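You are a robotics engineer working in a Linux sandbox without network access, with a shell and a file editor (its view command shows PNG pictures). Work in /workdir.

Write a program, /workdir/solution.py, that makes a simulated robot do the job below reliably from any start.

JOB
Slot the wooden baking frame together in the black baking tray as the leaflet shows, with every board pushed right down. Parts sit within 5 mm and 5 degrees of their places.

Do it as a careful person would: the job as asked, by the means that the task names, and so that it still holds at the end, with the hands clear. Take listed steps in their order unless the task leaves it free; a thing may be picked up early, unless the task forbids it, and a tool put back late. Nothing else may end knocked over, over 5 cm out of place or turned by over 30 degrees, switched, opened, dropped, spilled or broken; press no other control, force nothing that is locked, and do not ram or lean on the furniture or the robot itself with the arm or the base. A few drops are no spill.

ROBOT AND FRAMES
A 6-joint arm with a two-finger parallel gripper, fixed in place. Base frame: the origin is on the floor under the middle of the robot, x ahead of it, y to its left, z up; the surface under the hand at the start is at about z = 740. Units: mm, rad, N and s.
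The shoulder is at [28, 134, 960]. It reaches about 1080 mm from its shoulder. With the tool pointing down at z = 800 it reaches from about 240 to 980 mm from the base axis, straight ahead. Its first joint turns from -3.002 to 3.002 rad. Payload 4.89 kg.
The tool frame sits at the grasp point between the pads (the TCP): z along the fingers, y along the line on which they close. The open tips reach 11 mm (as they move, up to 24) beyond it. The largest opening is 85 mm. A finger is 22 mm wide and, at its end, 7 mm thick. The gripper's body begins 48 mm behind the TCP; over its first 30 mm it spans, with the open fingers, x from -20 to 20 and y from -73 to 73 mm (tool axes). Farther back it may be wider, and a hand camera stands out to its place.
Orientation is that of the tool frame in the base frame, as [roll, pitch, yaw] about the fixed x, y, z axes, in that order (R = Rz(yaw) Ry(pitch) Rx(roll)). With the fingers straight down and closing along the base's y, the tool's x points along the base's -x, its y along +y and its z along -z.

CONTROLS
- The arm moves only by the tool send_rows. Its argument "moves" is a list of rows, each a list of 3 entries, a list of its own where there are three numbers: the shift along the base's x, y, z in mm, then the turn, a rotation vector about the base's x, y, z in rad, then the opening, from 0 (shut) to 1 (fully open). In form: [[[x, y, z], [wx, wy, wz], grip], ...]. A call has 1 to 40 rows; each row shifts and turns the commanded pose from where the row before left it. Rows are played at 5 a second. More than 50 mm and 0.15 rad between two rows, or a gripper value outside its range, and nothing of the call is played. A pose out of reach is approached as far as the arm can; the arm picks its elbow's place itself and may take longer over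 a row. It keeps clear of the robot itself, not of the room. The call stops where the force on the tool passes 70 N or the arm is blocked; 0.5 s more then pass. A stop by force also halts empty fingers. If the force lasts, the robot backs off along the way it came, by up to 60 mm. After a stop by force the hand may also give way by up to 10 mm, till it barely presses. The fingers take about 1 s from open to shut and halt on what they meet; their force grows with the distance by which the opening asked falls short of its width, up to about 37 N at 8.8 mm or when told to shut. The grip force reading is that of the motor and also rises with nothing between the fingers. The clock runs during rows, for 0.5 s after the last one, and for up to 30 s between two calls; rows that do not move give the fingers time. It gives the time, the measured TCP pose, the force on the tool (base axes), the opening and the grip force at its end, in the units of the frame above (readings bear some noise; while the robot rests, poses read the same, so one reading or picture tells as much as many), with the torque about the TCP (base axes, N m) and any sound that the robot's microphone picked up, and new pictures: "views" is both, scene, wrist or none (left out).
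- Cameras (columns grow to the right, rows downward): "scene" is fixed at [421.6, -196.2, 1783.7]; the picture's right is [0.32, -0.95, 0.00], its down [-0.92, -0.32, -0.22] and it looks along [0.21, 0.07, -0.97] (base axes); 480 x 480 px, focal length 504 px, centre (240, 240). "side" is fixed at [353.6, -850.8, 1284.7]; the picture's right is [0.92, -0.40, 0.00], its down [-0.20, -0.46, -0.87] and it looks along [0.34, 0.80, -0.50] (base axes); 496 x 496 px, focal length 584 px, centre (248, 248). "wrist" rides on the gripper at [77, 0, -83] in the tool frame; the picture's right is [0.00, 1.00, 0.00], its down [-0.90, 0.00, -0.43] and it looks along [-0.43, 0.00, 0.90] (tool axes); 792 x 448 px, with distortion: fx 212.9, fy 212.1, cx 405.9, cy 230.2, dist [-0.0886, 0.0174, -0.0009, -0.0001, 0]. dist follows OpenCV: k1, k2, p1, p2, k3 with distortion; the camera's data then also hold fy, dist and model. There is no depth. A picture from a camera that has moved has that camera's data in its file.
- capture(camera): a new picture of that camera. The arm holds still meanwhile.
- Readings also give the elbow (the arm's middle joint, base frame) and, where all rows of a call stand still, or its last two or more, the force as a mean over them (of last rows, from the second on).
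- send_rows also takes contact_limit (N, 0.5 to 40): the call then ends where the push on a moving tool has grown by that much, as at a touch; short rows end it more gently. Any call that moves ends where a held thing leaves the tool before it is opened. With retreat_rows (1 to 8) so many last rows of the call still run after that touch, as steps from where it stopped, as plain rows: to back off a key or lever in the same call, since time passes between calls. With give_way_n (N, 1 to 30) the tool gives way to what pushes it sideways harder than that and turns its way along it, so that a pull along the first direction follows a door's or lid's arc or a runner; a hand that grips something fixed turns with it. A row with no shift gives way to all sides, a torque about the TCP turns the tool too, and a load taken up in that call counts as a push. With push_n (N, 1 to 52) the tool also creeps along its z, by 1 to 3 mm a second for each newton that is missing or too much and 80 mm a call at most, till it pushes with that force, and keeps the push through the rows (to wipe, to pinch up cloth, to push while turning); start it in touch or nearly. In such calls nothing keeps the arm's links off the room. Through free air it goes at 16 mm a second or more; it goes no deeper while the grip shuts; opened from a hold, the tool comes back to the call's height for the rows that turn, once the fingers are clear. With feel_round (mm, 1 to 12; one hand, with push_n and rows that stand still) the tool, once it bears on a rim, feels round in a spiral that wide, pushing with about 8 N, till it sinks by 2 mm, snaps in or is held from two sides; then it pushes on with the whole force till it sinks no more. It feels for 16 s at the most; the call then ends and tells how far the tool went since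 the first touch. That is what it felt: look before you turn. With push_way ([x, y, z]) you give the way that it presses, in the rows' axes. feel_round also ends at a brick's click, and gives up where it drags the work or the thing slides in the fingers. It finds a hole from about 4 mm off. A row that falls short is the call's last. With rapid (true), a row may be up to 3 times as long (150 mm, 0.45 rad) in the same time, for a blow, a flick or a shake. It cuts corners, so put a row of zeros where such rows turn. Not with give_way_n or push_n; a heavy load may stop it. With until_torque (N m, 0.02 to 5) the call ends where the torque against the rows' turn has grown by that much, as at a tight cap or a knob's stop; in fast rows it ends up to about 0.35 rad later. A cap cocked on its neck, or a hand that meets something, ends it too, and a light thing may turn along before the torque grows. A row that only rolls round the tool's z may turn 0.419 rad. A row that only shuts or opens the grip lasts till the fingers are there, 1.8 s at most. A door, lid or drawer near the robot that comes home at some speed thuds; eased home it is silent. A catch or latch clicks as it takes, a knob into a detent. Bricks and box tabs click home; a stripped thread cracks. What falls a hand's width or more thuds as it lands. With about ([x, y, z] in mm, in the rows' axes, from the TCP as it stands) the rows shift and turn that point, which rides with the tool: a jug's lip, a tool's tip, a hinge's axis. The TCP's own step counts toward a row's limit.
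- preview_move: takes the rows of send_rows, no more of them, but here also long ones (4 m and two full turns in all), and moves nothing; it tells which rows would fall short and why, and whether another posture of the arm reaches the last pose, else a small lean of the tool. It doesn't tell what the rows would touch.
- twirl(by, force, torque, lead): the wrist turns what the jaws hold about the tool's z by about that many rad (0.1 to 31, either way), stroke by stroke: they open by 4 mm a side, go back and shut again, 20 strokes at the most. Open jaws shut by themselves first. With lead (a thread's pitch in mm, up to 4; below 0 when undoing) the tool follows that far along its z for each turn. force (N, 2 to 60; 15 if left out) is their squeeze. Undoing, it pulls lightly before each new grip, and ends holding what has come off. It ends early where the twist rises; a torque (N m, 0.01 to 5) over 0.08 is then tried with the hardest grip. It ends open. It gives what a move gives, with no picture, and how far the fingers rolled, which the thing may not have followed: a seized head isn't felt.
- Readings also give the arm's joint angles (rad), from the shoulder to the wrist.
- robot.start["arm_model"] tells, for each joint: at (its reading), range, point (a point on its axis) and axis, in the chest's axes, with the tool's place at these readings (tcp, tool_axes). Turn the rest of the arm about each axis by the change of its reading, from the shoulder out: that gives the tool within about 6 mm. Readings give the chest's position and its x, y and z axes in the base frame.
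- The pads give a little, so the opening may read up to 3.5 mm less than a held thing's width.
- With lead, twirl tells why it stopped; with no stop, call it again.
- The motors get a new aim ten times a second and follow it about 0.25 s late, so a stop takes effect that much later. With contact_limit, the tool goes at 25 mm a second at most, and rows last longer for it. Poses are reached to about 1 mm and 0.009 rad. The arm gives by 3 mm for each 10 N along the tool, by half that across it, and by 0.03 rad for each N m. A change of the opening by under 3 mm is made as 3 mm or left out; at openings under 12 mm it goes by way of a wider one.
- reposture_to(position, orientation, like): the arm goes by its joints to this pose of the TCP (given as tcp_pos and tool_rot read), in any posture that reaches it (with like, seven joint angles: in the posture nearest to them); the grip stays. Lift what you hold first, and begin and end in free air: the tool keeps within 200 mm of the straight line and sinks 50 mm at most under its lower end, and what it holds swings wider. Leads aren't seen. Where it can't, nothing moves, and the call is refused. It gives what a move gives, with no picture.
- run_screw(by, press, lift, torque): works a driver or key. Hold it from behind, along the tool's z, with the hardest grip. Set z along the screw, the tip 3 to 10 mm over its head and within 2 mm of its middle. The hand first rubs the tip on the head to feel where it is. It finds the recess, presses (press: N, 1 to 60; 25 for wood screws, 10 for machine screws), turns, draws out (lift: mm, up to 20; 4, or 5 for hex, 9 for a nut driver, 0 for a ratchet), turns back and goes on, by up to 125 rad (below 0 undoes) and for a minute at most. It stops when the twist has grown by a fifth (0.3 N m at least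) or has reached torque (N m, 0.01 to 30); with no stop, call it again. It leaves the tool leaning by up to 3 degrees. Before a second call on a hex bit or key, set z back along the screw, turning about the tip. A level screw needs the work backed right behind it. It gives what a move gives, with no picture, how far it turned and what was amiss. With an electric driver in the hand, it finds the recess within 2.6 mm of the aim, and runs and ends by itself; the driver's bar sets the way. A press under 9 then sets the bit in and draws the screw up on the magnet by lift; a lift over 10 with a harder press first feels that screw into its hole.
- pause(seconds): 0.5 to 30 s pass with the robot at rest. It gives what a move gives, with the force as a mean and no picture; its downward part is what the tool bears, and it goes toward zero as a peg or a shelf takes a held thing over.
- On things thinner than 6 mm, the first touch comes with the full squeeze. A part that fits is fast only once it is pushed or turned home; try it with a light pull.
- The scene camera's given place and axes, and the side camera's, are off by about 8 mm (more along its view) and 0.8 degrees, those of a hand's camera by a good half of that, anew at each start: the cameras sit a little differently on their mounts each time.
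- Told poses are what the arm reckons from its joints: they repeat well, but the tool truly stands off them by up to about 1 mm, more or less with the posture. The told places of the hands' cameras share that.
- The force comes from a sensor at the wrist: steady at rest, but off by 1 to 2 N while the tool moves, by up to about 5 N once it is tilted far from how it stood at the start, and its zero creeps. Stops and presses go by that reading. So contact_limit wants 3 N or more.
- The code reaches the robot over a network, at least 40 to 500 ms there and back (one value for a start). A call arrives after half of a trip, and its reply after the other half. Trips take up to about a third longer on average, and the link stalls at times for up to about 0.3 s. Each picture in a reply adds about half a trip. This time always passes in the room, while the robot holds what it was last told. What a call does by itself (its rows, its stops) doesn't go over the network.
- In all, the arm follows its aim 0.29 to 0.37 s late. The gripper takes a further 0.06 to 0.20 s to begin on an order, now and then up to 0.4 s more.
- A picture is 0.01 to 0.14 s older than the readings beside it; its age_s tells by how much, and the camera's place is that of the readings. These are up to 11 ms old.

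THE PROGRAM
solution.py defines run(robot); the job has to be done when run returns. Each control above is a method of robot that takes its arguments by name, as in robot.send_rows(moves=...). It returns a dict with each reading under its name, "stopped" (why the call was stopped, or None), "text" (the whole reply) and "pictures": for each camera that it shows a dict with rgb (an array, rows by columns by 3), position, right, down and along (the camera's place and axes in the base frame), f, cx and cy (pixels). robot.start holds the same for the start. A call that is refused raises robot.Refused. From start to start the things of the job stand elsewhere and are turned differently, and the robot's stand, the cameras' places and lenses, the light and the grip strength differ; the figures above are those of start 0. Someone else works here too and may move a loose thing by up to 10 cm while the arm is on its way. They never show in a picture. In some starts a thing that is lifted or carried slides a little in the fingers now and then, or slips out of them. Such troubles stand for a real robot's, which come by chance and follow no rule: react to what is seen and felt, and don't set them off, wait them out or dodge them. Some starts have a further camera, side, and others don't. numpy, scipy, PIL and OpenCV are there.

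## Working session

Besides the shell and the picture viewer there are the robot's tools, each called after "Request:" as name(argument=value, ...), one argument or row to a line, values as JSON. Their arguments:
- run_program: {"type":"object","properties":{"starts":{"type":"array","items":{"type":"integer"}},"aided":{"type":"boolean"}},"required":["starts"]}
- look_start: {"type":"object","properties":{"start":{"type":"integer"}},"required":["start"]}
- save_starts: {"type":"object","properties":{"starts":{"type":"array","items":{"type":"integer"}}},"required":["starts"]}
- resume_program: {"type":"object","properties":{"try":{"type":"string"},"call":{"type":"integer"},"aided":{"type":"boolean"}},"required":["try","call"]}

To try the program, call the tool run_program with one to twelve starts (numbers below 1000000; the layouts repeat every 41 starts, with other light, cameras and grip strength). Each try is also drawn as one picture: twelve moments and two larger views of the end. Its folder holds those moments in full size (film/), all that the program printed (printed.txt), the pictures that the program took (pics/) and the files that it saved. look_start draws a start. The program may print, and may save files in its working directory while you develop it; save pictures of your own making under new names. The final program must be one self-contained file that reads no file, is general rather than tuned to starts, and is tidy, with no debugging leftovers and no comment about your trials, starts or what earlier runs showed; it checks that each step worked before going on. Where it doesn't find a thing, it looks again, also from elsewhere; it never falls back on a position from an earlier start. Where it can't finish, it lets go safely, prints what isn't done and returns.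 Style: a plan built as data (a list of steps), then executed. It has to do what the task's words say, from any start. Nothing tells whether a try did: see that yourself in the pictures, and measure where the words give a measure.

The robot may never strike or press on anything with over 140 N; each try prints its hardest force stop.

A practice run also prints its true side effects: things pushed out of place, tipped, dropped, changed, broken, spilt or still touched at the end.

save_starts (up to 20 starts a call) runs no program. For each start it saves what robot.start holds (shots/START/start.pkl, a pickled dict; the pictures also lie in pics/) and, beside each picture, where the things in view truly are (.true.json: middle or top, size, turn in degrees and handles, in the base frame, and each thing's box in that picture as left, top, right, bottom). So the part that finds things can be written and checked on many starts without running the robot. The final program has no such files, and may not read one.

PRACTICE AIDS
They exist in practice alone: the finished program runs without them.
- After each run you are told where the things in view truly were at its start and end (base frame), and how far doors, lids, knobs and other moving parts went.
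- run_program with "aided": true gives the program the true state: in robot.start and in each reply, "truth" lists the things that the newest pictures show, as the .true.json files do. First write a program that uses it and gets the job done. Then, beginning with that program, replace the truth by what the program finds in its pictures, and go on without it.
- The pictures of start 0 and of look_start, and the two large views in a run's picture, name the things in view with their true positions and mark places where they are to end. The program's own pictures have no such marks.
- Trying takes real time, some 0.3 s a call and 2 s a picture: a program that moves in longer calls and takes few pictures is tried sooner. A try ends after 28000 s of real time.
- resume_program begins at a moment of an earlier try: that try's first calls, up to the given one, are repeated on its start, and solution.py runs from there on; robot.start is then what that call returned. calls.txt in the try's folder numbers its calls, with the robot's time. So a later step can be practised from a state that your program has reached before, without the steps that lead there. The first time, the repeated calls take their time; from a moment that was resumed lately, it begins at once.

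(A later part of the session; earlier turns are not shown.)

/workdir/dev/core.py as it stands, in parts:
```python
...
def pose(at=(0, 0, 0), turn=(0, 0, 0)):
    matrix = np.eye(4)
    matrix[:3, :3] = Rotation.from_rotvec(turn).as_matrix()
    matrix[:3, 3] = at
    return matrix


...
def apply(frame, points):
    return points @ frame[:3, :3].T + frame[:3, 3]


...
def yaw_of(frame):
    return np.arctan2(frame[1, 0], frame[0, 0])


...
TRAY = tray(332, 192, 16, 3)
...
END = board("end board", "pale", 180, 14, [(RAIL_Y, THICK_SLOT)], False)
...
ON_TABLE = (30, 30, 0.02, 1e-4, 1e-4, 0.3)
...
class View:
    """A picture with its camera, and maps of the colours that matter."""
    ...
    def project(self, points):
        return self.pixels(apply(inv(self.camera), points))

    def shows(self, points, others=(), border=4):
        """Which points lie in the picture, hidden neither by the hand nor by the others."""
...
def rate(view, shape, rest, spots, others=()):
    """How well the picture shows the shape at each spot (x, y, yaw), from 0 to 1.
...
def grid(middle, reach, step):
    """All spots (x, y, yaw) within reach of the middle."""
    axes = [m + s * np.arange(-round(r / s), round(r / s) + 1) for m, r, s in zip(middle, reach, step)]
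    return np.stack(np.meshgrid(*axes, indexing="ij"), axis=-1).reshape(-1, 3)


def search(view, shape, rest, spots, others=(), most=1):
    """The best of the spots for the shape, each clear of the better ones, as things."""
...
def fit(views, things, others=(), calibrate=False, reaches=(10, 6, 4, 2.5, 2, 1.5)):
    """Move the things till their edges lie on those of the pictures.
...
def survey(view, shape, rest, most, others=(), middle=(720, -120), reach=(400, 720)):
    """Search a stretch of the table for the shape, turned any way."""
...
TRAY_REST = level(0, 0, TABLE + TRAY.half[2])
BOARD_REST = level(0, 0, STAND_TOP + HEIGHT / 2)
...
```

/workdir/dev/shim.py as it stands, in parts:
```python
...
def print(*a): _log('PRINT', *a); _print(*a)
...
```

```bash
cd /workdir && cut -c1-260 runs/011_start15/log.txt | head -90; ls runs/011_start15 runs/011_start15/pics | head -60
```

```text
  #1 t3 n11 d[-197.2, 285.7, 13.7]  -> [299.9, 250.1, 1030.1] F [0.1, 0.0, -0.2] w 85.2  
  #2 capture scene
     TRUTH black(817 -143 748 y-94 t0) end b(659 -433 775 y-94 t0) end b(786 -442 775 y-94 t0) long (773 157 775 y-5 t0) long (778 220 775 y-5 t0) thin (595 -428 775 y-94 t0) thin (722 -438 775 y-94 t0)
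   found (822.8 -130.2 748.0 y86.74 p0.00 r0.00) [('long', '(776.2 170.9 775.0 y-3.13 p0.00 r0.00)', 0.94), ('long', '(781.5 240.1 775.0 y-3.90 p0.00 r0.00)', 0.75), ('end ', '(670.8 -416.2 775.0 y87.32 p0.00 r0.00)', 0.9), ('end ', '(794.4 -426.2 775.0 y85.97
== calibrate []
  #3 t11 n19 d[512.9, -406.6, -130.0]  -> [813.0, -156.5, 899.9] F [0.0, -0.1, -0.3] w 85.2  
  #4 capture wrist
     TRUTH bakin(1109 -45 873 y-83 t0) dryin(690 -435 751 y-94 t0) dryin(776 189 751 y-5 t0)
   sight baking tray ('(819.7 -143.1 748.0 y85.71 p-0.00 r0.00)', 1.0)
  #5 t14 n11 d[10.3, -80.1, 80.0]  -> [823.6, -236.4, 979.8] F [-0.2, 0.2, -0.2] w 85.2  
  #6 capture wrist
   sight baking tray ('(818.2 -138.8 748.0 y85.81 p-0.00 r0.00)', 1.0)
  #7 t18 n12 d[52.5, 134.8, -120.0]  -> [876.6, -101.8, 860.2] F [0.3, 0.1, 0.1] w 85.2  
  #8 capture wrist
   sight baking tray ('(813.6 -138.3 748.0 y85.62 p0.00 r0.00)', 0.79)
  #9 t21 n14 d[-102.0, -10.1, 40.0]  -> [774.4, -111.8, 900.1] F [0.6, 0.2, -0.3] w 85.2  
  #10 capture wrist
   sight baking tray ('(812.9 -135.0 748.0 y85.91 p0.00 r0.00)', 0.96)
   mount [-2.85  0.76 -0.46] [-0.03 -0.11 -0.31] tray (816.1 -142.5 748.0 y86.02 p0.00 r0.00) 1.0 scene [ -7. -12.  -0.]
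== fetch ['long board']
  #11 t26 n17 d[6.1, 339.4, -10.0]  -> [780.1, 226.7, 890.1] F [0.3, -0.2, -0.2] w 38.0  
  #12 capture wrist
   sight long board ('(807.2 218.6 775.0 y-4.54 p-0.00 r-0.02)', 0.64)
  #13 t27 n3 d[27.4, -8.8, -56.0]  -> [807.4, 217.6, 833.8] F [0.1, -0.5, -0.2] w 38.0  
  #14 t28 n2 d[0.0, 1.0, 0.0]  -> [807.6, 218.4, 834.1] F [0.6, -0.2, -0.2] w 38.0  
  #15 t31 n11 d[0.0, 0.0, -41.0] {'contact_limit': 8} -> [807.2, 218.8, 792.6] F [-0.1, -0.4, -0.5] w 38.0  
  #16 t33 n4 d[0.0, 0.0, 0.0]  -> [807.2, 218.8, 792.7] F [0.0, -0.5, -0.3] w 14.0  
  #17 t34 n4 d[0.0, 0.0, 25.0]  -> [807.3, 218.6, 817.0] F [0.2, -0.1, -2.1] w 14.0  
== put_down ['long board']
  #18 t39 n18 d[-48.5, -322.1, 77.0]  -> [758.9, -102.8, 894.3] F [0.3, 0.1, -2.2] w 14.0  
  #19 capture wrist
     TRUTH long (760 -74 876 y-94 t0)
   held (-22.4 -1.3 0.4 y0.29 p-0.03 r0.03) 0.49
   tray (816.7 -142.1 748.0 y86.02 p0.00 r-0.00) 1.0 
  #20 t42 n10 d[-2.2, -56.9, -82.4]  -> [756.9, -159.2, 811.9] F [0.1, 0.1, -2.1] w 14.0  
  #21 t42 n2 d[0.0, -1.2, 0.7]  -> [757.4, -160.7, 812.4] F [0.1, 0.7, -1.7] w 14.0  
  #22 t44 n2 d[-0.9, 0.0, 0.0]  -> [755.9, -161.0, 812.9] F [0.4, 0.4, -1.8] w 14.0  
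  #23 t45 n2 d[0.0, 0.0, 0.0]  -> [755.8, -161.1, 812.4] F [0.4, 0.1, -1.5] w 14.0  
  #24 t47 n7 d[0.0, 0.0, -19.0] {'contact_limit': 8} -> [755.9, -161.5, 795.6] F [1.0, -0.7, 2.2] w 14.0  
  #25 t48 n11 d[0.0, 0.0, -9.0] {'contact_limit': 8} -> [756.2, -161.3, 795.6] F [-0.1, -0.1, 0.4] w 14.0 STOP stopped in row 5: the force on the tool changed by as much as was asked; the commanded pose now lies on the row's line, as far along as the tool got 
  #26 t50 n4 d[0.0, 0.0, 0.0]  -> [756.2, -161.3, 795.6] F [-0.1, -0.2, -0.1] w 37.6  
  #27 t54 n17 d[112.4, 15.6, 104.4]  -> [869.0, -145.4, 899.3] F [-0.2, -0.1, -0.5] w 37.6  
  #28 capture wrist
     TRUTH long (758 -132 779 y-94 t2)
   tray (816.3 -142.6 748.0 y86.03 p0.00 r-0.00) 0.99 l(4.4 0.7 0.1 y0.20 p0.01 r-0.33)0.71
== fetch ['long board']
  #29 t57 n11 d[-94.1, 304.1, -10.0]  -> [773.8, 159.1, 889.6] F [-0.2, -0.3, -0.9] w 37.6  
  #30 capture wrist
   sight long board ('(802.0 154.9 775.0 y-4.41 p0.00 r0.03)', 0.65)
  #31 t59 n3 d[27.5, -3.5, -56.0]  -> [802.2, 155.4, 834.3] F [-0.5, 0.0, -0.7] w 37.6  
  #32 t60 n2 d[0.0, 0.0, 0.0]  -> [802.3, 155.4, 834.4] F [-0.1, 0.1, -0.3] w 37.6  
  #33 t63 n11 d[0.0, 0.0, -41.0] {'contact_limit': 8} -> [802.4, 155.5, 791.8] F [0.2, -0.2, 0.0] w 37.6  
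  #34 t65 n4 d[0.0, 0.0, 0.0]  -> [802.4, 155.5, 791.9] F [0.2, -0.2, 0.0] w 14.0  
  #35 t66 n4 d[0.0, 0.0, 25.0]  -> [801.8, 155.4, 817.4] F [0.3, -0.6, -2.0] w 14.0  
== put_down ['long board']
  #36 t71 n22 d[76.0, -261.9, 77.0]  -> [878.1, -106.3, 894.4] F [-0.1, 0.0, -2.4] w 14.0  
  #37 capture wrist
     TRUTH long (880 -77 877 y-94 t0)
   held (-19.7 -1.2 1.1 y0.36 p-0.51 r0.03) 0.58
   tray (816.4 -142.6 748.0 y85.95 p0.00 r-0.00) 0.98 l(8.4 3.7 0.2 y1.38 p0.01 r-0.48)0.57
  #38 t74 n10 d[-4.6, -47.9, -83.0]  -> [873.5, -154.9, 810.9] F [0.2, -0.4, -1.5] w 14.0  
  #39 t75 n2 d[0.0, 0.0, 1.1]  -> [873.4, -154.5, 812.3] F [-0.3, 0.4, -1.9] w 14.0  
  #40 t77 n7 d[0.0, 0.0, -19.0] {'contact_limit': 8} -> [873.2, -154.8, 795.2] F [-0.3, -0.2, 2.3] w 14.0  
  #41 t79 n11 d[0.0, 0.0, -9.0] {'contact_limit': 8} -> [873.2, -154.7, 795.2] F [0.0, 0.4, 0.4] w 14.0 STOP stopped in row 6: the force on the tool changed by as much as was asked; the commanded pose now lies on the row's line, as far along as the tool got ["
  #42 t81 n4 d[0.0, 0.0, 0.0]  -> [873.2, -154.7, 795.2] F [0.0, 0.3, 0.0] w 38.8  
  #43 t85 n17 d[-4.9, 8.5, 104.8]  -> [868.5, -146.2, 899.4] F [-0.3, 0.1, -0.1] w 38.8  
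  #44 capture wrist
     TRUTH long (874 -126 779 y-93 t2)
   tray (815.9 -142.4 748.0 y86.10 p0.00 r-0.00) 0.98 l(7.5 0.5 0.4 y0.19 p0.02 r-0.52)0.67 l(19.2 1.2 0.1 y0.43 p0.01 r0.11)0.65
== fetch ['end board']
  #45 t89 n15 d[-83.1, -328.7, -10.0]  -> [785.6, -475.0, 889.9] F [-0.2, -0.1, -0.4] w 38.4  
  #46 capture wrist
   sight end board ('(785.3 -442.2 775.0 y85.82 p0.00 r-0.00)', 0.95)
  #47 t90 n3 d[0.2, 32.7, -56.0]  -> [785.6, -441.4, 833.3] F [-0.1, -0.2, 0.1] w 38.4  
  #48 t92 n2 d[0.0, -0.8, 0.7]  -> [786.0, -443.0, 834.5] F [0.0, 0.0, -0.6] w 38.4  
  #49 t93 n2 d[-0.7, 0.8, 0.0]  -> [785.6, -441.9, 834.8] F [-0.2, -0.3, -0.4] w 38.4  
  #50 t94 n2 d[0.0, 0.0, -0.8]  -> [785.2, -441.9, 833.5] F [-0.3, -0.4, -0.4] w 38.4  
  #51 t96 n11 d[0.0, 0.0, -41.0] {'contact_limit': 8} -> [785.4, -442.0, 792.1] F [-0.5, -0.2, 0.1] w 38.4  
  #52 t98 n4 d[0.0, 0.0, 0.0]  -> [785.3, -442.0, 792.2] F [-0.6, 0.0, 0.0] w 14.0  
  #53 t100 n4 d[0.0, 0.0, 25.0]  -> [785.2, -441.8, 817.3] F [0.0, -0.4, -1.5] w 14.0  
== put_down ['end board']
  #54 t105 n22 d[78.9, 446.2, 77.0]  -> [864.4, 4.3, 894.6] F [0.4, -0.4, -1.3] w 14.0  
  #55 capture wrist
     TRUTH end b(865 5 877 y2 t0)
   held (-0.3 0.4 0.8 y-0.06 p-0.41 r-0.01) 0.93
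   tray (816.9 -143.4 748.0 y86.07 p0.00 r-0.00) 0.88 l(7.5 0.5 0.4 y0.19 p0.02 r-0.52)0.71 l(23.3 0.8 0.3 y0.14 p-0.00 r0.19)0.63
  #56 t107 n7 d[-38.1, -0.5, -40.8]  -> [826.5, 3.4, 854.0] F [0.2, 0.5, -0.3] w 14.0  
  #57 t109 n18 d[0.0, 0.0, -61.0] {'contact_limit': 8} -> [826.4, 3.4, 842.2] F [0.1, -0.2, -2.2] w 14.0 STOP stopped in row 6: the force on the tool changed by as much as was asked; the commanded pose now lies on the row's line, as far along as the tool got [
  #58 t113 n40 d[-0.1, 0.0, -39.5] {'contact_limit': 8} -> [827.2, 3.4, 833.2] F [-0.3, -0.1, -0.7] w 14.0 STOP stopped in row 15: the force on the tool changed by as much as was asked; the commanded pose now lies on the row's line, as far along as the tool go
  #59 t115 n4 d[0.0, 0.0, 0.0]  -> [826.5, 3.8, 833.4] F [-0.4, 0.0, -0.3] w 38.4  
runs/011_start15:
calls.txt
film
film.png
log.txt
pics
printed.txt
rec.pkl
solution.py

runs/011_start15/pics:
000_scene.json
000_scene.png
000_side.json
000_side.png
000_wrist.json
000_wrist.png
002_scene.json
002_scene.png
005_wrist.json
005_wrist.png
007_wrist.json
007_wrist.png
010_wrist.json
010_wrist.png
012_wrist.json
012_wrist.png
015_wrist.json
015_wrist.png
024_wrist.json
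024_wrist.png
035_wrist.json
035_wrist.png
038_wrist.json
038_wrist.png
047_wrist.json
047_wrist.png
056_wrist.json
056_wrist.png
058_wrist.json
058_wrist.png
070_wrist.json
070_wrist.png
077_wrist.json
077_wrist.png
080_wrist.json
080_wrist.png
090_wrist.json
090_wrist.png
098_wrist.json
098_wrist.png
100_wrist.json
100_wrist.png
110_wrist.json
110_wrist.png
120_wrist.json
120_wrist.png
122_wrist.json
122_wrist.png
131_wrist.json
```

```bash
cd /workdir && cut -c1-260 runs/011_start35/log.txt | head -30
```

```text
  #1 t4 n19 d[-42.2, 628.8, 22.0]  -> [300.1, 249.9, 1030.1] F [-0.6, -0.7, 0.5] w 85.2  
  #2 capture scene
     TRUTH black(703 -209 748 y-78 t0) end b(729 -543 775 y-107 t0) end b(852 -579 775 y-107 t0) long (722 35 775 y-13 t0) long (736 98 775 y-13 t0) thin (668 -524 775 y-107 t0) thin (791 -561 775 y-107 t0)
   found (721.4 -228.0 748.0 y-77.83 p0.00 r0.00) [('long', '(735.4 23.2 775.0 y-12.32 p0.00 r0.00)', 0.96), ('long', '(753.2 85.0 775.0 y-13.27 p0.00 r0.00)', 0.91), ('end ', '(756.8 -571.5 775.0 y76.66 p0.00 r0.00)', 0.97), ('end ', '(881.6 -610.9 775.0 y75.
== calibrate []
  #3 t11 n19 d[411.5, -504.4, -130.0]  -> [711.6, -254.8, 900.4] F [-0.2, -0.1, -0.1] w 85.2  
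  #4 capture wrist
     TRUTH bakin(1058 -190 873 y-90 t0) dryin(729 67 751 y-13 t0) dryin(760 -552 751 y-107 t0)
   sight baking tray None
PRINT measure the tray: the hand camera does not find the tray
== calibrate []
  #5 t14 n1 d[0.0, 0.0, 0.0]  -> [711.5, -254.5, 900.4] F [-0.0, -0.0, -0.2] w 85.2  
  #6 capture wrist
   sight baking tray None
PRINT measure the tray: the hand camera does not find the tray
== calibrate []
  #7 t17 n1 d[0.0, 0.0, 0.0]  -> [711.5, -254.5, 900.4] F [-0.1, -0.0, -0.1] w 85.2  
  #8 capture wrist
   sight baking tray None
PRINT measure the tray: the hand camera does not find the tray
```

View /workdir/runs/011_start15/pics/015_wrist.png

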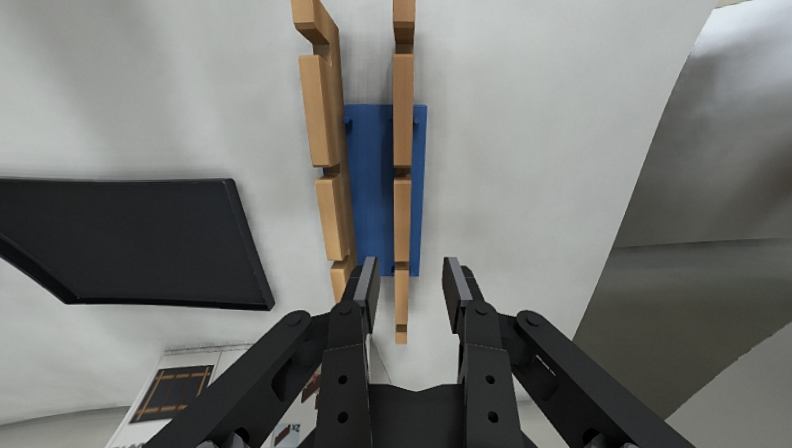

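View /workdir/runs/011_start15/pics/024_wrist.png

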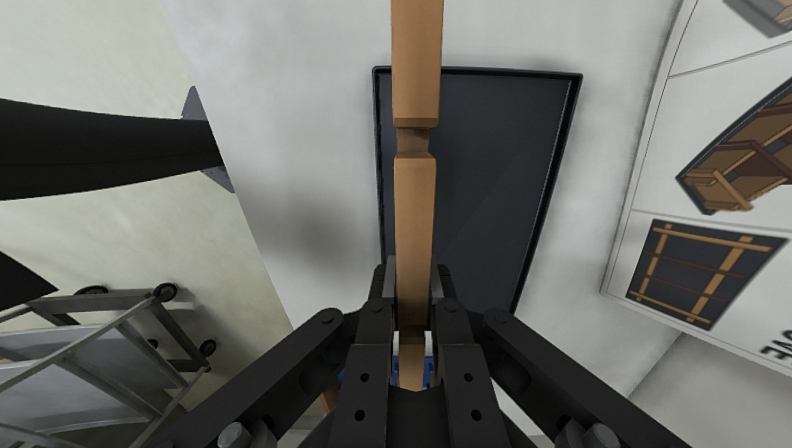

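```bash
cd /workdir && ls runs/011_start35/pics
```

```text
000_scene.json
000_scene.png
000_side.json
000_side.png
000_wrist.json
000_wrist.png
002_scene.json
002_scene.png
005_wrist.json
005_wrist.png
007_wrist.json
007_wrist.png
010_wrist.json
010_wrist.png
```

View /workdir/runs/011_start35/pics/005_wrist.png

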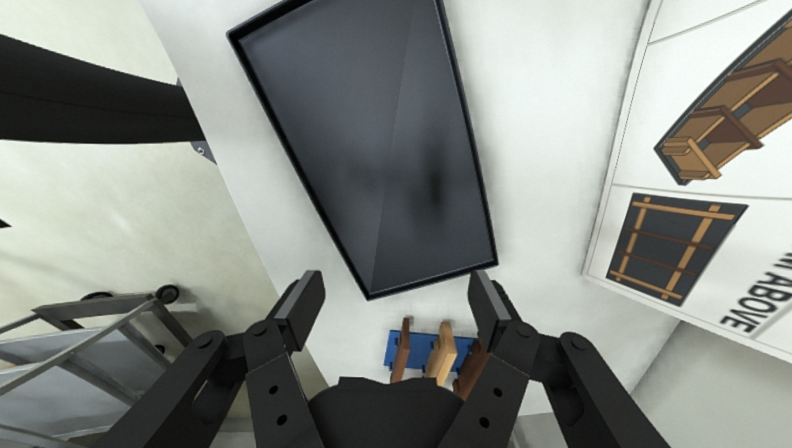

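```bash
cd /workdir && grep -n "" runs/011_start1/log.txt | cut -c1-230 | sed -n 55,110p
```

```text
55:  #36 t71 n4 d[0.0, 0.0, 0.0]  -> [769.6, 51.3, 792.4] F [0.2, -0.2, 0.3] w 14.0  
56:  #37 t73 n4 d[0.0, 0.0, 25.0]  -> [769.3, 51.5, 818.1] F [-0.1, -0.2, -1.7] w 14.0  
57:== put_down ['long board']
58:  #38 t75 n8 d[-83.7, -98.1, 77.0]  -> [685.2, -47.1, 894.4] F [-0.1, 0.2, -1.9] w 14.0  
59:  #39 capture wrist
60:     TRUTH long (685 -47 877 y-8 t0)
61:   held (-0.5 -0.1 0.5 y0.05 p-0.32 r0.00) 0.91
62:   tray (712.9 -110.9 748.0 y-8.40 p0.00 r0.00) 1.0 l(0.9 0.6 0.2 y0.08 p0.00 r0.19)0.86
63:  #40 t78 n8 d[35.5, -5.6, -82.5]  -> [721.5, -52.2, 811.5] F [0.1, 0.0, -1.4] w 14.0  
64:  #41 t79 n2 d[0.0, 0.0, 1.0]  -> [721.7, -52.2, 812.1] F [0.0, -0.2, -1.5] w 14.0  
65:  #42 t80 n2 d[-0.7, 0.0, 0.0]  -> [720.2, -52.3, 812.7] F [0.4, -0.2, -1.6] w 14.0  
66:  #43 t81 n2 d[0.8, 0.0, 0.0]  -> [721.8, -52.3, 812.6] F [0.0, -0.3, -1.5] w 14.0  
67:  #44 t83 n7 d[0.0, 0.0, -19.0] {'contact_limit': 8} -> [721.6, -52.3, 793.6] F [0.0, -0.1, -1.5] w 14.0  
68:  #45 t85 n11 d[0.0, 0.0, -9.0] {'contact_limit': 8} -> [721.7, -52.4, 790.4] F [-0.1, 0.0, -0.7] w 14.0 STOP stopped in row 7: the force on the tool changed by as much as was asked; the commanded pose now lies on the row's lin
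69:  #46 t87 n4 d[0.0, 0.0, 0.0]  -> [721.6, -52.3, 790.4] F [-0.1, 0.1, 0.1] w 38.5  
70:  #47 t91 n17 d[-16.4, -109.9, 109.6]  -> [704.6, -162.8, 899.5] F [-0.5, 0.3, -0.3] w 38.5  
71:  #48 capture wrist
72:     TRUTH long (722 -52 773 y-8 t0)
73:   tray (712.6 -110.8 748.0 y-8.41 p0.00 r0.00) 1.0 l(0.9 0.6 0.6 y0.19 p0.00 r0.26)0.90 l(0.7 1.3 0.2 y-0.01 p-0.01 r0.03)0.70
74:== fetch ['end board']
75:  #49 t97 n23 d[88.5, -340.9, -10.0]  -> [792.0, -502.7, 889.6] F [0.1, 0.1, 0.0] w 38.5  
76:  #50 capture wrist
77:   sight end board ('(843.7 -585.3 775.0 y53.53 p0.00 r-0.05)', 0.75)
78:== draw_in ['end board']
79:  #51 t99 n5 d[-80.4, 63.8, 0.0]  -> [711.8, -438.9, 889.9] F [-0.1, 0.0, 0.0] w 38.5  
80:  #52 capture wrist
81:   sight thin divider ('(689.1 -471.0 775.0 y53.50 p-0.00 r0.00)', 0.97)
82:  #53 t101 n4 d[-24.3, -31.5, -56.0]  -> [687.5, -470.8, 834.0] F [-0.1, 0.0, 0.2] w 38.5  
83:  #54 t102 n2 d[1.6, 0.0, 0.0]  -> [688.9, -470.5, 834.1] F [-0.2, 0.2, -0.3] w 38.5  
84:  #55 t105 n11 d[0.0, 0.0, -41.0] {'contact_limit': 8} -> [689.1, -470.4, 792.5] F [-0.6, -0.3, 0.5] w 38.5  
85:  #56 t107 n4 d[0.0, 0.0, 0.0]  -> [689.1, -470.4, 792.5] F [-0.6, -0.3, 0.4] w 8.8  
86:  #57 t111 n18 d[-63.5, 47.0, -0.1] {'contact_limit': 8} -> [625.7, -423.9, 792.4] F [0.7, -0.3, -0.2] w 8.8  
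87:  #58 t113 n4 d[0.0, 0.0, 0.0]  -> [625.7, -423.9, 792.4] F [0.0, -0.2, -0.2] w 38.1  
88:  #59 t116 n11 d[168.0, -79.6, 97.1]  -> [793.2, -503.1, 889.2] F [-0.3, -0.1, 0.2] w 38.1  
89:  #60 capture wrist
90:     TRUTH dryin(705 -482 751 y-126 t0) end b(679 -463 775 y-126 t0) end b(783 -539 775 y-126 t0) thin (626 -424 775 y-126 t0) thin (731 -501 775 y-126 t0)
91:   sight end board ('(781.3 -539.2 775.0 y53.61 p0.00 r0.00)', 0.99)
92:  #61 t118 n4 d[-12.2, -35.5, -56.0]  -> [780.7, -538.8, 833.5] F [-0.7, 0.0, -0.1] w 38.1  
93:  #62 t119 n2 d[0.6, 0.0, 0.0]  -> [782.1, -538.8, 833.7] F [-0.9, 0.0, 0.1] w 38.1  
94:  #63 t120 n2 d[-0.8, 0.0, 0.0]  -> [780.8, -539.0, 833.8] F [-0.5, 0.0, 0.0] w 38.1  
95:  #64 t123 n11 d[0.0, 0.0, -41.0] {'contact_limit': 8} -> [781.1, -539.2, 792.2] F [-0.1, -0.3, 0.3] w 38.1  
96:  #65 t126 n4 d[0.0, 0.0, 0.0]  -> [781.1, -539.1, 792.3] F [-0.2, -0.1, 0.2] w 14.0  
97:  #66 t127 n4 d[0.0, 0.0, 25.0]  -> [781.2, -539.3, 816.8] F [-0.2, 0.0, -1.5] w 14.0  
98:== put_down ['end board']
99:  #67 t132 n23 d[-194.4, 486.2, 77.0]  -> [586.5, -53.1, 893.3] F [0.1, -0.2, -1.3] w 14.0  
100:  #68 capture wrist
101:     TRUTH end b(587 -52 876 y-99 t0)
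102:   held (0.7 0.7 1.7 y-0.38 p-1.56 r-0.02) 0.68
103:   tray (712.9 -110.6 748.0 y-8.28 p0.00 r0.00) 1.0 l(1.0 0.2 0.9 y-0.02 p-0.02 r0.26)0.96 l(0.1 0.9 0.4 y-0.19 p-0.02 r0.02)0.67
104:  #69 t135 n7 d[-4.8, -40.1, -41.8]  -> [581.7, -93.4, 851.8] F [-0.3, -0.3, -1.1] w 14.0  
105:  #70 t136 n2 d[0.0, 0.0, 1.4]  -> [581.9, -93.3, 853.1] F [-0.6, -0.2, -0.9] w 14.0  
106:  #71 t140 n18 d[0.0, 0.0, -61.0] {'contact_limit': 8} -> [581.5, -93.1, 792.3] F [-0.7, -0.3, -0.4] w 14.0  
107:  #72 t142 n11 d[0.0, 0.0, -9.0] {'contact_limit': 8} -> [582.0, -92.8, 790.3] F [0.0, 0.2, 0.8] w 14.0 STOP stopped in row 7: the force on the tool changed by as much as was asked; the commanded pose now lies on the row's lin
108:  #73 t144 n4 d[0.0, 0.0, 0.0]  -> [581.9, -92.9, 790.3] F [-0.2, -0.2, 0.2] w 38.1  
109:  #74 t146 n7 d[138.3, 33.7, 109.7]  -> [720.2, -59.4, 900.2] F [-1.0, -0.4, -0.7] w 38.1  
110:  #75 capture wrist
```

```bash
cd /workdir && grep -n "" runs/011_start1/log.txt | cut -c1-300 | sed -n 110,200p | grep -v "n2 d"
```

```text
110:  #75 capture wrist
111:     TRUTH end b(583 -91 773 y-98 t0) long (722 -52 773 y-9 t0)
112:   tray (712.4 -110.5 748.0 y-8.27 p0.00 r0.00) 0.99 l(1.0 0.1 0.9 y0.02 p-0.02 r0.18)0.94 l(0.9 0.5 0.6 y-0.37 p-0.03 r-0.01)0.74 e(0.2 -1.7 0.1 y-0.10 p-0.00 r0.04)0.80
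113:== fetch ['end board']
114:  #76 t150 n13 d[-19.8, -371.2, -10.0]  -> [700.0, -431.2, 889.7] F [-0.3, 0.1, -0.3] w 38.1  
115:  #77 capture wrist
116:   sight end board ('(695.1 -439.9 775.0 y53.64 p-0.00 r-0.00)', 0.92)
117:  #78 t152 n3 d[-5.5, -9.5, -56.0]  -> [694.2, -440.7, 834.2] F [-0.5, -0.2, 0.2] w 38.1  
119:  #80 t156 n11 d[0.0, 0.0, -41.0] {'contact_limit': 8} -> [695.3, -440.2, 793.1] F [-0.7, -0.1, -0.1] w 38.1  
120:  #81 t158 n4 d[0.0, 0.0, 0.0]  -> [695.3, -440.2, 793.2] F [-0.7, -0.0, 0.2] w 14.0  
121:  #82 t160 n4 d[0.0, 0.0, 25.0]  -> [695.3, -439.8, 817.6] F [-0.6, 0.0, -1.3] w 14.0  
122:== put_down ['end board']
123:  #83 t164 n18 d[152.7, 349.4, 77.0]  -> [848.1, -89.9, 893.9] F [-0.8, -0.4, -1.0] w 14.0  
124:  #84 capture wrist
125:     TRUTH end b(844 -118 872 y-98 t5)
126:   held (0.2 1.0 -1.3 y-0.32 p3.69 r-0.01) 0.68
127:   tray (712.5 -110.6 748.0 y-8.34 p0.00 r0.00) 0.94 l(1.2 -0.0 1.1 y0.07 p-0.00 r0.17)0.97 l(1.1 0.5 0.9 y-0.30 p-0.01 r-0.08)0.81 e(-0.0 -2.5 0.3 y-0.03 p-0.01 r0.06)0.82
128:  #85 t166 n7 d[-4.8, -38.7, -38.8]  -> [843.5, -129.4, 855.5] F [-0.6, -0.1, -0.9] w 14.0  
131:  #88 t172 n18 d[0.0, 0.0, -61.0] {'contact_limit': 8} -> [843.7, -129.1, 821.1] F [-0.5, 0.4, 0.6] w 14.0 STOP stopped in row 13: the force on the tool changed by as much as was asked; the commanded pose now lies on the row's line, as far along as the tool got ["stopped in row 13: the force on 
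132:  #89 t174 n37 d[-0.7, -0.1, -34.9] {'contact_limit': 8} -> [843.6, -129.2, 821.0] F [-0.6, 0.6, 0.6] w 14.0 STOP stopped in row 7: the force on the tool changed by as much as was asked; the commanded pose now lies on the row's line, as far along as the tool got ["stopped in row 7: the force on 
133:  #90 t176 n4 d[0.0, 0.0, 0.0]  -> [843.6, -129.1, 821.0] F [-0.7, 0.2, -0.2] w 38.5  
134:  #91 t178 n7 d[-123.6, 70.1, 79.0]  -> [719.3, -59.1, 899.3] F [-0.5, -0.6, -0.1] w 38.5  
135:  #92 capture wrist
136:     TRUTH end b(840 -159 802 y-98 t0)
137:   tray (712.5 -110.6 748.0 y-8.25 p-0.00 r0.00) 1.0 l(1.2 0.1 0.9 y-0.03 p0.00 r0.22)0.86 l(0.8 0.7 0.9 y-0.39 p-0.00 r-0.10)0.67 e(0.0 -1.5 0.4 y-0.13 p-0.01 r0.07)0.83 e(3.8 0.5 -0.0 y0.07 p-0.00 r0.00)0.08
138:== fetch ['thin divider']
139:  #93 t182 n13 d[32.4, -409.7, -10.0]  -> [751.7, -469.3, 889.9] F [-0.5, 0.0, -0.4] w 38.5  
140:  #94 capture wrist
141:   sight thin divider ('(729.7 -501.1 775.0 y53.71 p-0.00 r0.00)', 1.0)
142:  #95 t183 n4 d[-22.7, -32.2, -56.0]  -> [728.8, -501.3, 833.2] F [-0.5, -0.2, -0.1] w 38.5  
146:  #99 t190 n11 d[0.0, 0.0, -41.0] {'contact_limit': 8} -> [729.8, -501.8, 793.2] F [-0.7, 0.0, 0.1] w 38.5  
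147:  #100 t192 n4 d[0.0, 0.0, 0.0]  -> [729.8, -501.8, 793.2] F [-0.6, 0.1, 0.0] w 8.8  
148:  #101 t194 n4 d[0.0, 0.0, 25.0]  -> [730.1, -501.6, 818.0] F [-0.4, -0.2, -1.0] w 8.8  
149:== put_down ['thin divider']
150:  #102 t198 n19 d[-55.9, 436.3, 77.0]  -> [674.2, -64.4, 895.2] F [-0.3, -0.7, -0.9] w 8.8  
151:  #103 capture wrist
152:     TRUTH thin (675 -63 877 y-98 t0)
153:   held (1.1 0.5 1.3 y-0.24 p-0.17 r-0.01) 0.69
154:   tray (712.9 -110.3 748.0 y-8.27 p0.00 r0.00) 1.0 l(1.0 0.1 0.9 y-0.01 p-0.01 r0.22)0.88 l(0.9 0.8 0.7 y-0.39 p0.00 r-0.15)0.67 e(0.2 -1.4 0.4 y-0.11 p-0.01 r0.05)0.85 e(-2.1 -0.4 -0.0 y-12.02 p-0.00 r0.00)0.06
155:  #104 t200 n7 d[-5.1, -40.5, -41.3]  -> [668.8, -105.4, 853.4] F [-0.5, 0.3, -0.7] w 8.8  
156:  #105 t205 n18 d[0.0, 0.0, -61.0] {'contact_limit': 8} -> [669.2, -105.4, 792.6] F [-0.3, 0.0, -0.9] w 8.8  
157:  #106 t207 n11 d[0.0, 0.0, -9.0] {'contact_limit': 8} -> [669.2, -105.3, 791.6] F [-0.3, 0.0, 0.2] w 8.8 STOP stopped in row 7: the force on the tool changed by as much as was asked; the commanded pose now lies on the row's line, as far along as the tool got ["stopped in row 7: the force on the
158:  #107 t209 n4 d[0.0, 0.0, 0.0]  -> [669.2, -105.3, 791.6] F [-0.5, -0.1, 0.0] w 38.1  
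159:  #108 t211 n5 d[51.2, 46.5, 108.4]  -> [719.7, -58.3, 899.5] F [-0.4, -0.2, 0.0] w 38.1  
160:  #109 capture wrist
161:     TRUTH long (705 -170 773 y-8 t0) thin (670 -104 773 y-98 t0)
162:   tray (712.3 -110.6 748.0 y-8.27 p0.00 r0.00) 0.9 l(0.7 0.2 0.9 y0.01 p0.00 r0.21)0.85 l(0.7 0.5 0.7 y-0.34 p0.00 r-0.18)0.60 e(0.1 -1.3 0.5 y-0.11 p-0.02 r0.08)0.77 e(-4.0 8.3 -0.0 y-13.97 p-0.00 r0.00)0.06 t(0.5 -1.0 -0.0 y0.20 p-0.00 r0.04)0.90
163:== fetch ['thin divider']
164:  #110 t214 n11 d[-73.0, -336.3, -10.0]  -> [647.3, -394.9, 890.0] F [-0.5, 0.4, -0.4] w 38.1  
165:  #111 capture wrist
166:   sight thin divider ('(625.1 -424.3 775.0 y53.67 p0.00 r-0.00)', 1.0)
167:  #112 t216 n4 d[-22.3, -29.1, -56.0]  -> [625.0, -423.8, 834.2] F [-0.6, 0.5, 0.1] w 38.1  
168:  #113 t219 n11 d[0.0, 0.0, -41.0] {'contact_limit': 8} -> [624.9, -423.9, 792.9] F [-0.6, 0.3, 0.2] w 38.1  
169:  #114 t221 n4 d[0.0, 0.0, 0.0]  -> [624.9, -423.9, 792.9] F [-0.5, 0.1, 0.2] w 8.8  
170:  #115 t226 n18 d[63.4, -46.5, 0.0] {'contact_limit': 8} -> [689.0, -470.2, 792.7] F [-1.2, 0.9, -0.3] w 8.8  
171:  #116 t227 n4 d[0.0, 0.0, 25.0]  -> [688.7, -470.4, 817.7] F [-0.7, 0.6, -1.1] w 8.8  
172:== put_down ['thin divider']
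173:  #117 t232 n19 d[72.4, 393.0, 77.0]  -> [761.4, -77.2, 894.6] F [-0.3, -0.1, -1.1] w 8.8  
174:  #118 capture wrist
175:     TRUTH thin (762 -76 877 y-98 t0)
176:   held (1.3 0.5 2.1 y-0.25 p-0.77 r-0.02) 0.7
177:   tray (712.9 -110.6 748.0 y-8.32 p0.00 r0.00) 0.96 l(0.9 0.2 0.9 y0.04 p0.01 r0.21)0.82 l(1.4 0.6 0.6 y-0.30 p0.01 r-0.17)0.59 e(0.2 -1.8 0.6 y-0.00 p-0.02 r0.03)0.96 e(-6.5 11.2 -0.0 y-11.64 p-0.00 r0.00)0.12 t(0.5 -1.4 0.1 y0.23 p-0.00 r0.06)0.75
178:  #119 t234 n7 d[-5.4, -41.2, -42.1]  -> [756.1, -118.1, 852.3] F [-0.2, 0.3, -0.8] w 8.8  
180:  #121 t238 n18 d[0.0, 0.0, -61.0] {'contact_limit': 8} -> [756.3, -118.8, 817.2] F [-0.5, 1.0, -0.2] w 8.8 STOP stopped in row 13: the force on the tool changed by as much as was asked; the commanded pose now lies on the row's line, as far along as the tool got ["stopped in row 13: the force on
181:  #122 t246 n37 d[-0.8, -0.1, -34.3] {'contact_limit': 8} -> [756.1, -118.8, 791.0] F [-0.6, 0.2, 0.9] w 8.8 STOP stopped in row 33: the force on the tool changed by as much as was asked; the commanded pose now lies on the row's line, as far along as the tool got ["stopped in row 33: the force o
182:  #123 t248 n4 d[0.0, 0.0, 0.0]  -> [755.9, -119.0, 790.9] F [-0.5, 0.3, -0.0] w 38.1  
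183:  #124 t250 n5 d[-35.7, 59.6, 109.0]  -> [720.0, -59.4, 899.7] F [0.2, -0.2, -0.6] w 38.1  
184:  #125 capture wrist
185:     TRUTH thin (757 -118 773 y-98 t0)
186:   tray (712.7 -110.6 748.0 y-8.29 p0.00 r0.00) 0.99 l(0.7 0.6 0.8 y-0.03 p0.01 r0.14)0.87 l(1.2 0.5 0.6 y-0.32 p0.00 r-0.16)0.61 e(0.1 -1.5 0.5 y-0.08 p-0.02 r0.06)0.79 e(-5.6 13.5 -0.0 y-13.67 p-0.00 r-0.00)0.12 t(0.5 -1.1 0.0 y0.20 p-0.00 r0.04)0.88 t(1.2 -0.7 -0.0 y0.37 p-0.00 r0.02)0.89
187:  #126 t251 n3 d[0.0, 0.0, 50.0]  -> [719.9, -59.5, 950.0] F [0.1, 0.0, -1.0] w 38.1  
```

```bash
cd /workdir && cat > dev/rec.py <<'EOF'
import pickle, numpy as np, cv2, sys
sys.path.insert(0,'/workdir/dev')
import core as C
from scipy.spatial.transform import Rotation
def load(run):
    R=pickle.load(open(f'/workdir/runs/{run}/rec.pkl','rb'))
    return R
def dec(p):
    p=dict(p)
    if isinstance(p['rgb'],bytes): p['rgb']=cv2.imdecode(np.frombuffer(p['rgb'],np.uint8),cv2.IMREAD_UNCHANGED)
    return p
def toolat(R,n):
    while 'tcp_pos' not in R[n][2]: n-=1
    r=R[n][2]; return C.pose(r['tcp_pos'],Rotation.from_euler('xyz',r['tool_rot']).as_rotvec()), r['width']
def view(R,n,mount=np.eye(4)):
    pics=R[n][2]['pictures']
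    if 'wrist' in pics and R[n][1].get('camera','wrist')=='wrist':
        t,w=toolat(R,n); return C.View(dec(pics['wrist']),mount,t,w)
    return C.View(dec(pics[R[n][1].get('camera','scene')]))
def draw(v,things,scale=1,img=None):
    im=np.ascontiguousarray((v.rgb if img is None else img).clip(0,255).astype(np.uint8)[...,::-1])
    im=cv2.resize(im,None,fx=scale,fy=scale,interpolation=cv2.INTER_CUBIC)
    for t in things:
        P=C.apply(t.pose,t.shape.points); P=P[v.shows(P,things)]
        for u,w in (v.project(P)+0.5)*scale-0.5: cv2.circle(im,(int(round(u)),int(round(w))),0 if scale<2 else 1,(0,255,0),-1)
    return im
def maps(v):
    return np.stack([v.maps['pale'],v.maps['dark'],v.maps['black']],-1)*255
EOF
python3 - <<'EOF'
import sys; sys.path.insert(0,'/workdir/dev')
from rec import *
a=view(load('011_start35'),4); b=view(load('011_start1'),77)
print(a.rgb[100,400],a.rgb[60,380],a.rgb[250,450],a.rgb[100,520],a.rgb[200,260])
im=np.vstack([np.hstack([draw(a,[]),draw(a,[],img=maps(a))]),np.hstack([draw(b,[]),draw(b,[],img=maps(b))])])
cv2.imwrite('/workdir/dev/o.png',cv2.resize(im,None,fx=0.75,fy=0.75,interpolation=cv2.INTER_AREA))
EOF
```

```text
[ 93. 100. 105.] [84. 90. 93.] [60. 66. 70.] [237. 246. 241.] [201. 209. 203.]
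```

View /workdir/dev/o.png

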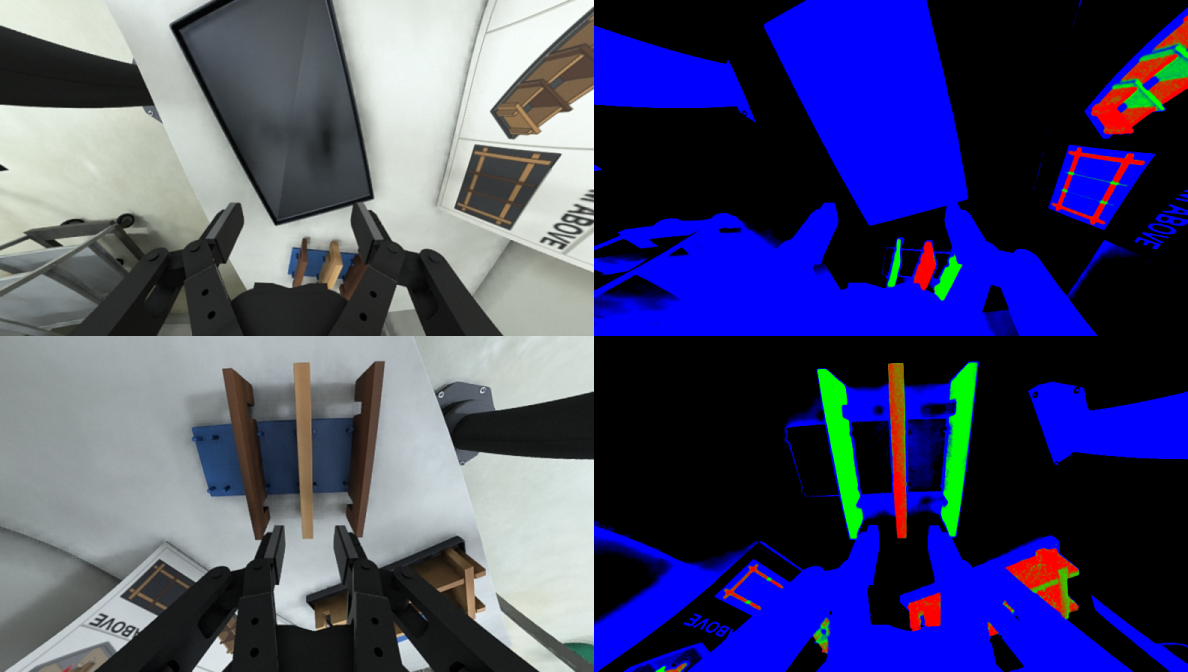

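```bash
cd /workdir && python3 - <<'EOF'
import sys; sys.path.insert(0,'/workdir/dev')
from rec import *
from core import *
a=view(load('011_start35'),4); b=view(load('011_start1'),77)
def f(t): return np.round(t.pose[:3,3],1), round(np.degrees(yaw_of(t.pose)),2), round(float(t.score),2)
near=grid((721.4,-228,np.radians(-77.8)),(24,24,0.1),(4,4,0.025))
for t in search(a,TRAY,TRAY_REST,near)+survey(a,TRAY,TRAY_REST,1,(),(721,-228),(130,130)):
    print(f(t)); t.slack=ON_TABLE; fit([a],[t]); print(f(t))
print(rate(a,TRAY,TRAY_REST,np.array([[703,-209,np.radians(-78)]])))
cv2.imwrite('/workdir/dev/o.png',draw(a,[t]))
print(rate(b,END,BOARD_REST,np.array([[679,-463,np.radians(53.6)],[695,-440,np.radians(53.6)]])))
print([b.rgb[y,400].tolist() for y in (50,100,150,200,250)], b.rgb[100,330], b.rgb[100,480], b.rgb[100,600])
EOF
```

```text
(array([ 699.7, -217.3,  748. ]), np.float64(-78.19), 0.93)
(array([ 698.7, -216.1,  748. ]), np.float64(-79.66), 0.35)
(array([ 700.4, -217.4,  748. ]), np.float64(101.79), 0.93)
(array([ 698.7, -216.2,  748. ]), np.float64(100.31), 0.34)
[0.7266858]
[0.76074762 0.21149383]
[[155.0, 121.0, 87.0], [148.0, 118.0, 84.0], [150.0, 122.0, 89.0], [130.0, 112.0, 88.0], [164.0, 169.0, 172.0]] [49. 39. 32.] [133. 136. 140.] [30. 32. 32.]
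```

View /workdir/dev/o.png

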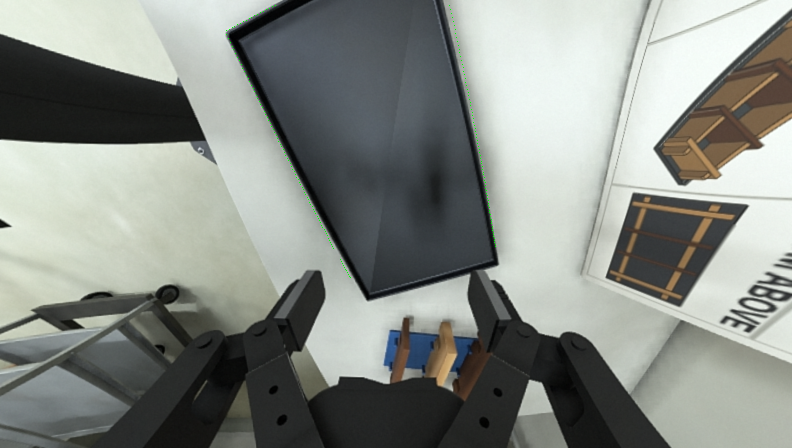

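```bash
cd /workdir && grep mount runs/011_start1/log.txt; python3 - <<'EOF'
import sys; sys.path.insert(0,'/workdir/dev')
from rec import *
from core import *
import re
l=[x for x in open('/workdir/runs/011_start1/log.txt') if 'mount' in x][0]
m=re.findall(r'\[([^\]]*)\]',l); M=pose(np.array(m[0].split(),float),np.radians(np.array(m[1].split(),float)))
b=view(load('011_start1'),77,M)
def f(t): return np.round(t.pose[:3,3],1), round(np.degrees(yaw_of(t.pose)),2), round(float(t.score),2)
near=grid((678,-461,np.radians(53.6)),(24,24,0.1),(4,4,0.025))
for t in search(b,END,BOARD_REST,near):
    print(f(t))
    for r in (10,6,4,2.5,2,1.5):
        fit([b],[t],reaches=(r,)); print(f(t))
d=np.array([np.cos(0.9355),np.sin(0.9355)])
print(rate(b,END,BOARD_REST,np.array([[*(np.array([679,-463])+s*d),0.9355] for s in range(-30,31,5)])).round(2))
EOF
```

```text
   mount [-3.12  4.12  3.23] [-0.02 -0.34 -0.09] tray (712.6 -110.7 748.0 y-8.33 p0.00 r0.00) 0.98 scene [ -3. -24.   0.]
(array([ 697.5, -442.9,  775. ]), np.float64(55.89), 0.88)
(array([ 694.1, -440.5,  775. ]), np.float64(53.76), 0.0)
(array([ 694.8, -440.5,  774.8]), np.float64(53.69), 0.46)
(array([ 695. , -440.3,  774.6]), np.float64(53.6), 0.48)
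(array([ 694.8, -440.2,  774.7]), np.float64(53.62), 0.87)
(array([ 694.8, -440.2,  774.7]), np.float64(53.63), 0.92)
(array([ 694.8, -440.2,  774.7]), np.float64(53.64), 0.92)
[0.11 0.15 0.15 0.24 0.43 0.73 0.74 0.76 0.66 0.49 0.53 0.35 0.38]
```

```bash
cd /workdir && python3 - <<'EOF'
import sys,glob; sys.path.insert(0,'/workdir/dev')
from rec import *
tiles=[]
for run in ['004_start0','009_start15','009_start17','009_start21','009_start5','011_start1','011_start15','010_start0','008_start1','007_start0']:
    H=np.zeros((200,200))
    for fn in glob.glob(f'/workdir/runs/{run}/pics/*_wrist.png'):
        rgb=cv2.imread(fn)[...,::-1].astype(np.float32)
        s=cv2.GaussianBlur(rgb,(0,0),0.7); px=s[::4,::4].reshape(-1,3); l=px.min(1)
        tb=np.median(px[l>=np.percentile(l,80)],axis=0)
        r,g,b=np.moveaxis(s/tb,2,0)
        w=((r-b)/(r+b+0.1)>0.17)&((r-g)/(r+g+0.1)>0.05)
        w=cv2.erode(w.astype(np.uint8),np.ones((5,5)))>0
        y=((g-b)/np.maximum(r-b,1e-3))[w]
        H+=np.histogram2d(g[w],y,bins=200,range=[[0,1],[0,0.8]])[0]
    t=np.log1p(H); t=(255*t/max(t.max(),1)).astype(np.uint8)[::-1]
    t=cv2.applyColorMap(np.ascontiguousarray(t),cv2.COLORMAP_INFERNO)
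    for k in range(1,8): cv2.line(t,(25*k,195),(25*k,199),(255,255,255))
    for k in range(1,10): cv2.line(t,(0,20*k),(4,20*k),(255,255,255))
    cv2.putText(t,run,(10,12),0,0.4,(255,255,255)); tiles.append(t)
cv2.imwrite('/workdir/dev/o.png',np.vstack([np.hstack(tiles[:5]),np.hstack(tiles[5:])]))
EOF
```

```text
(no output)
```

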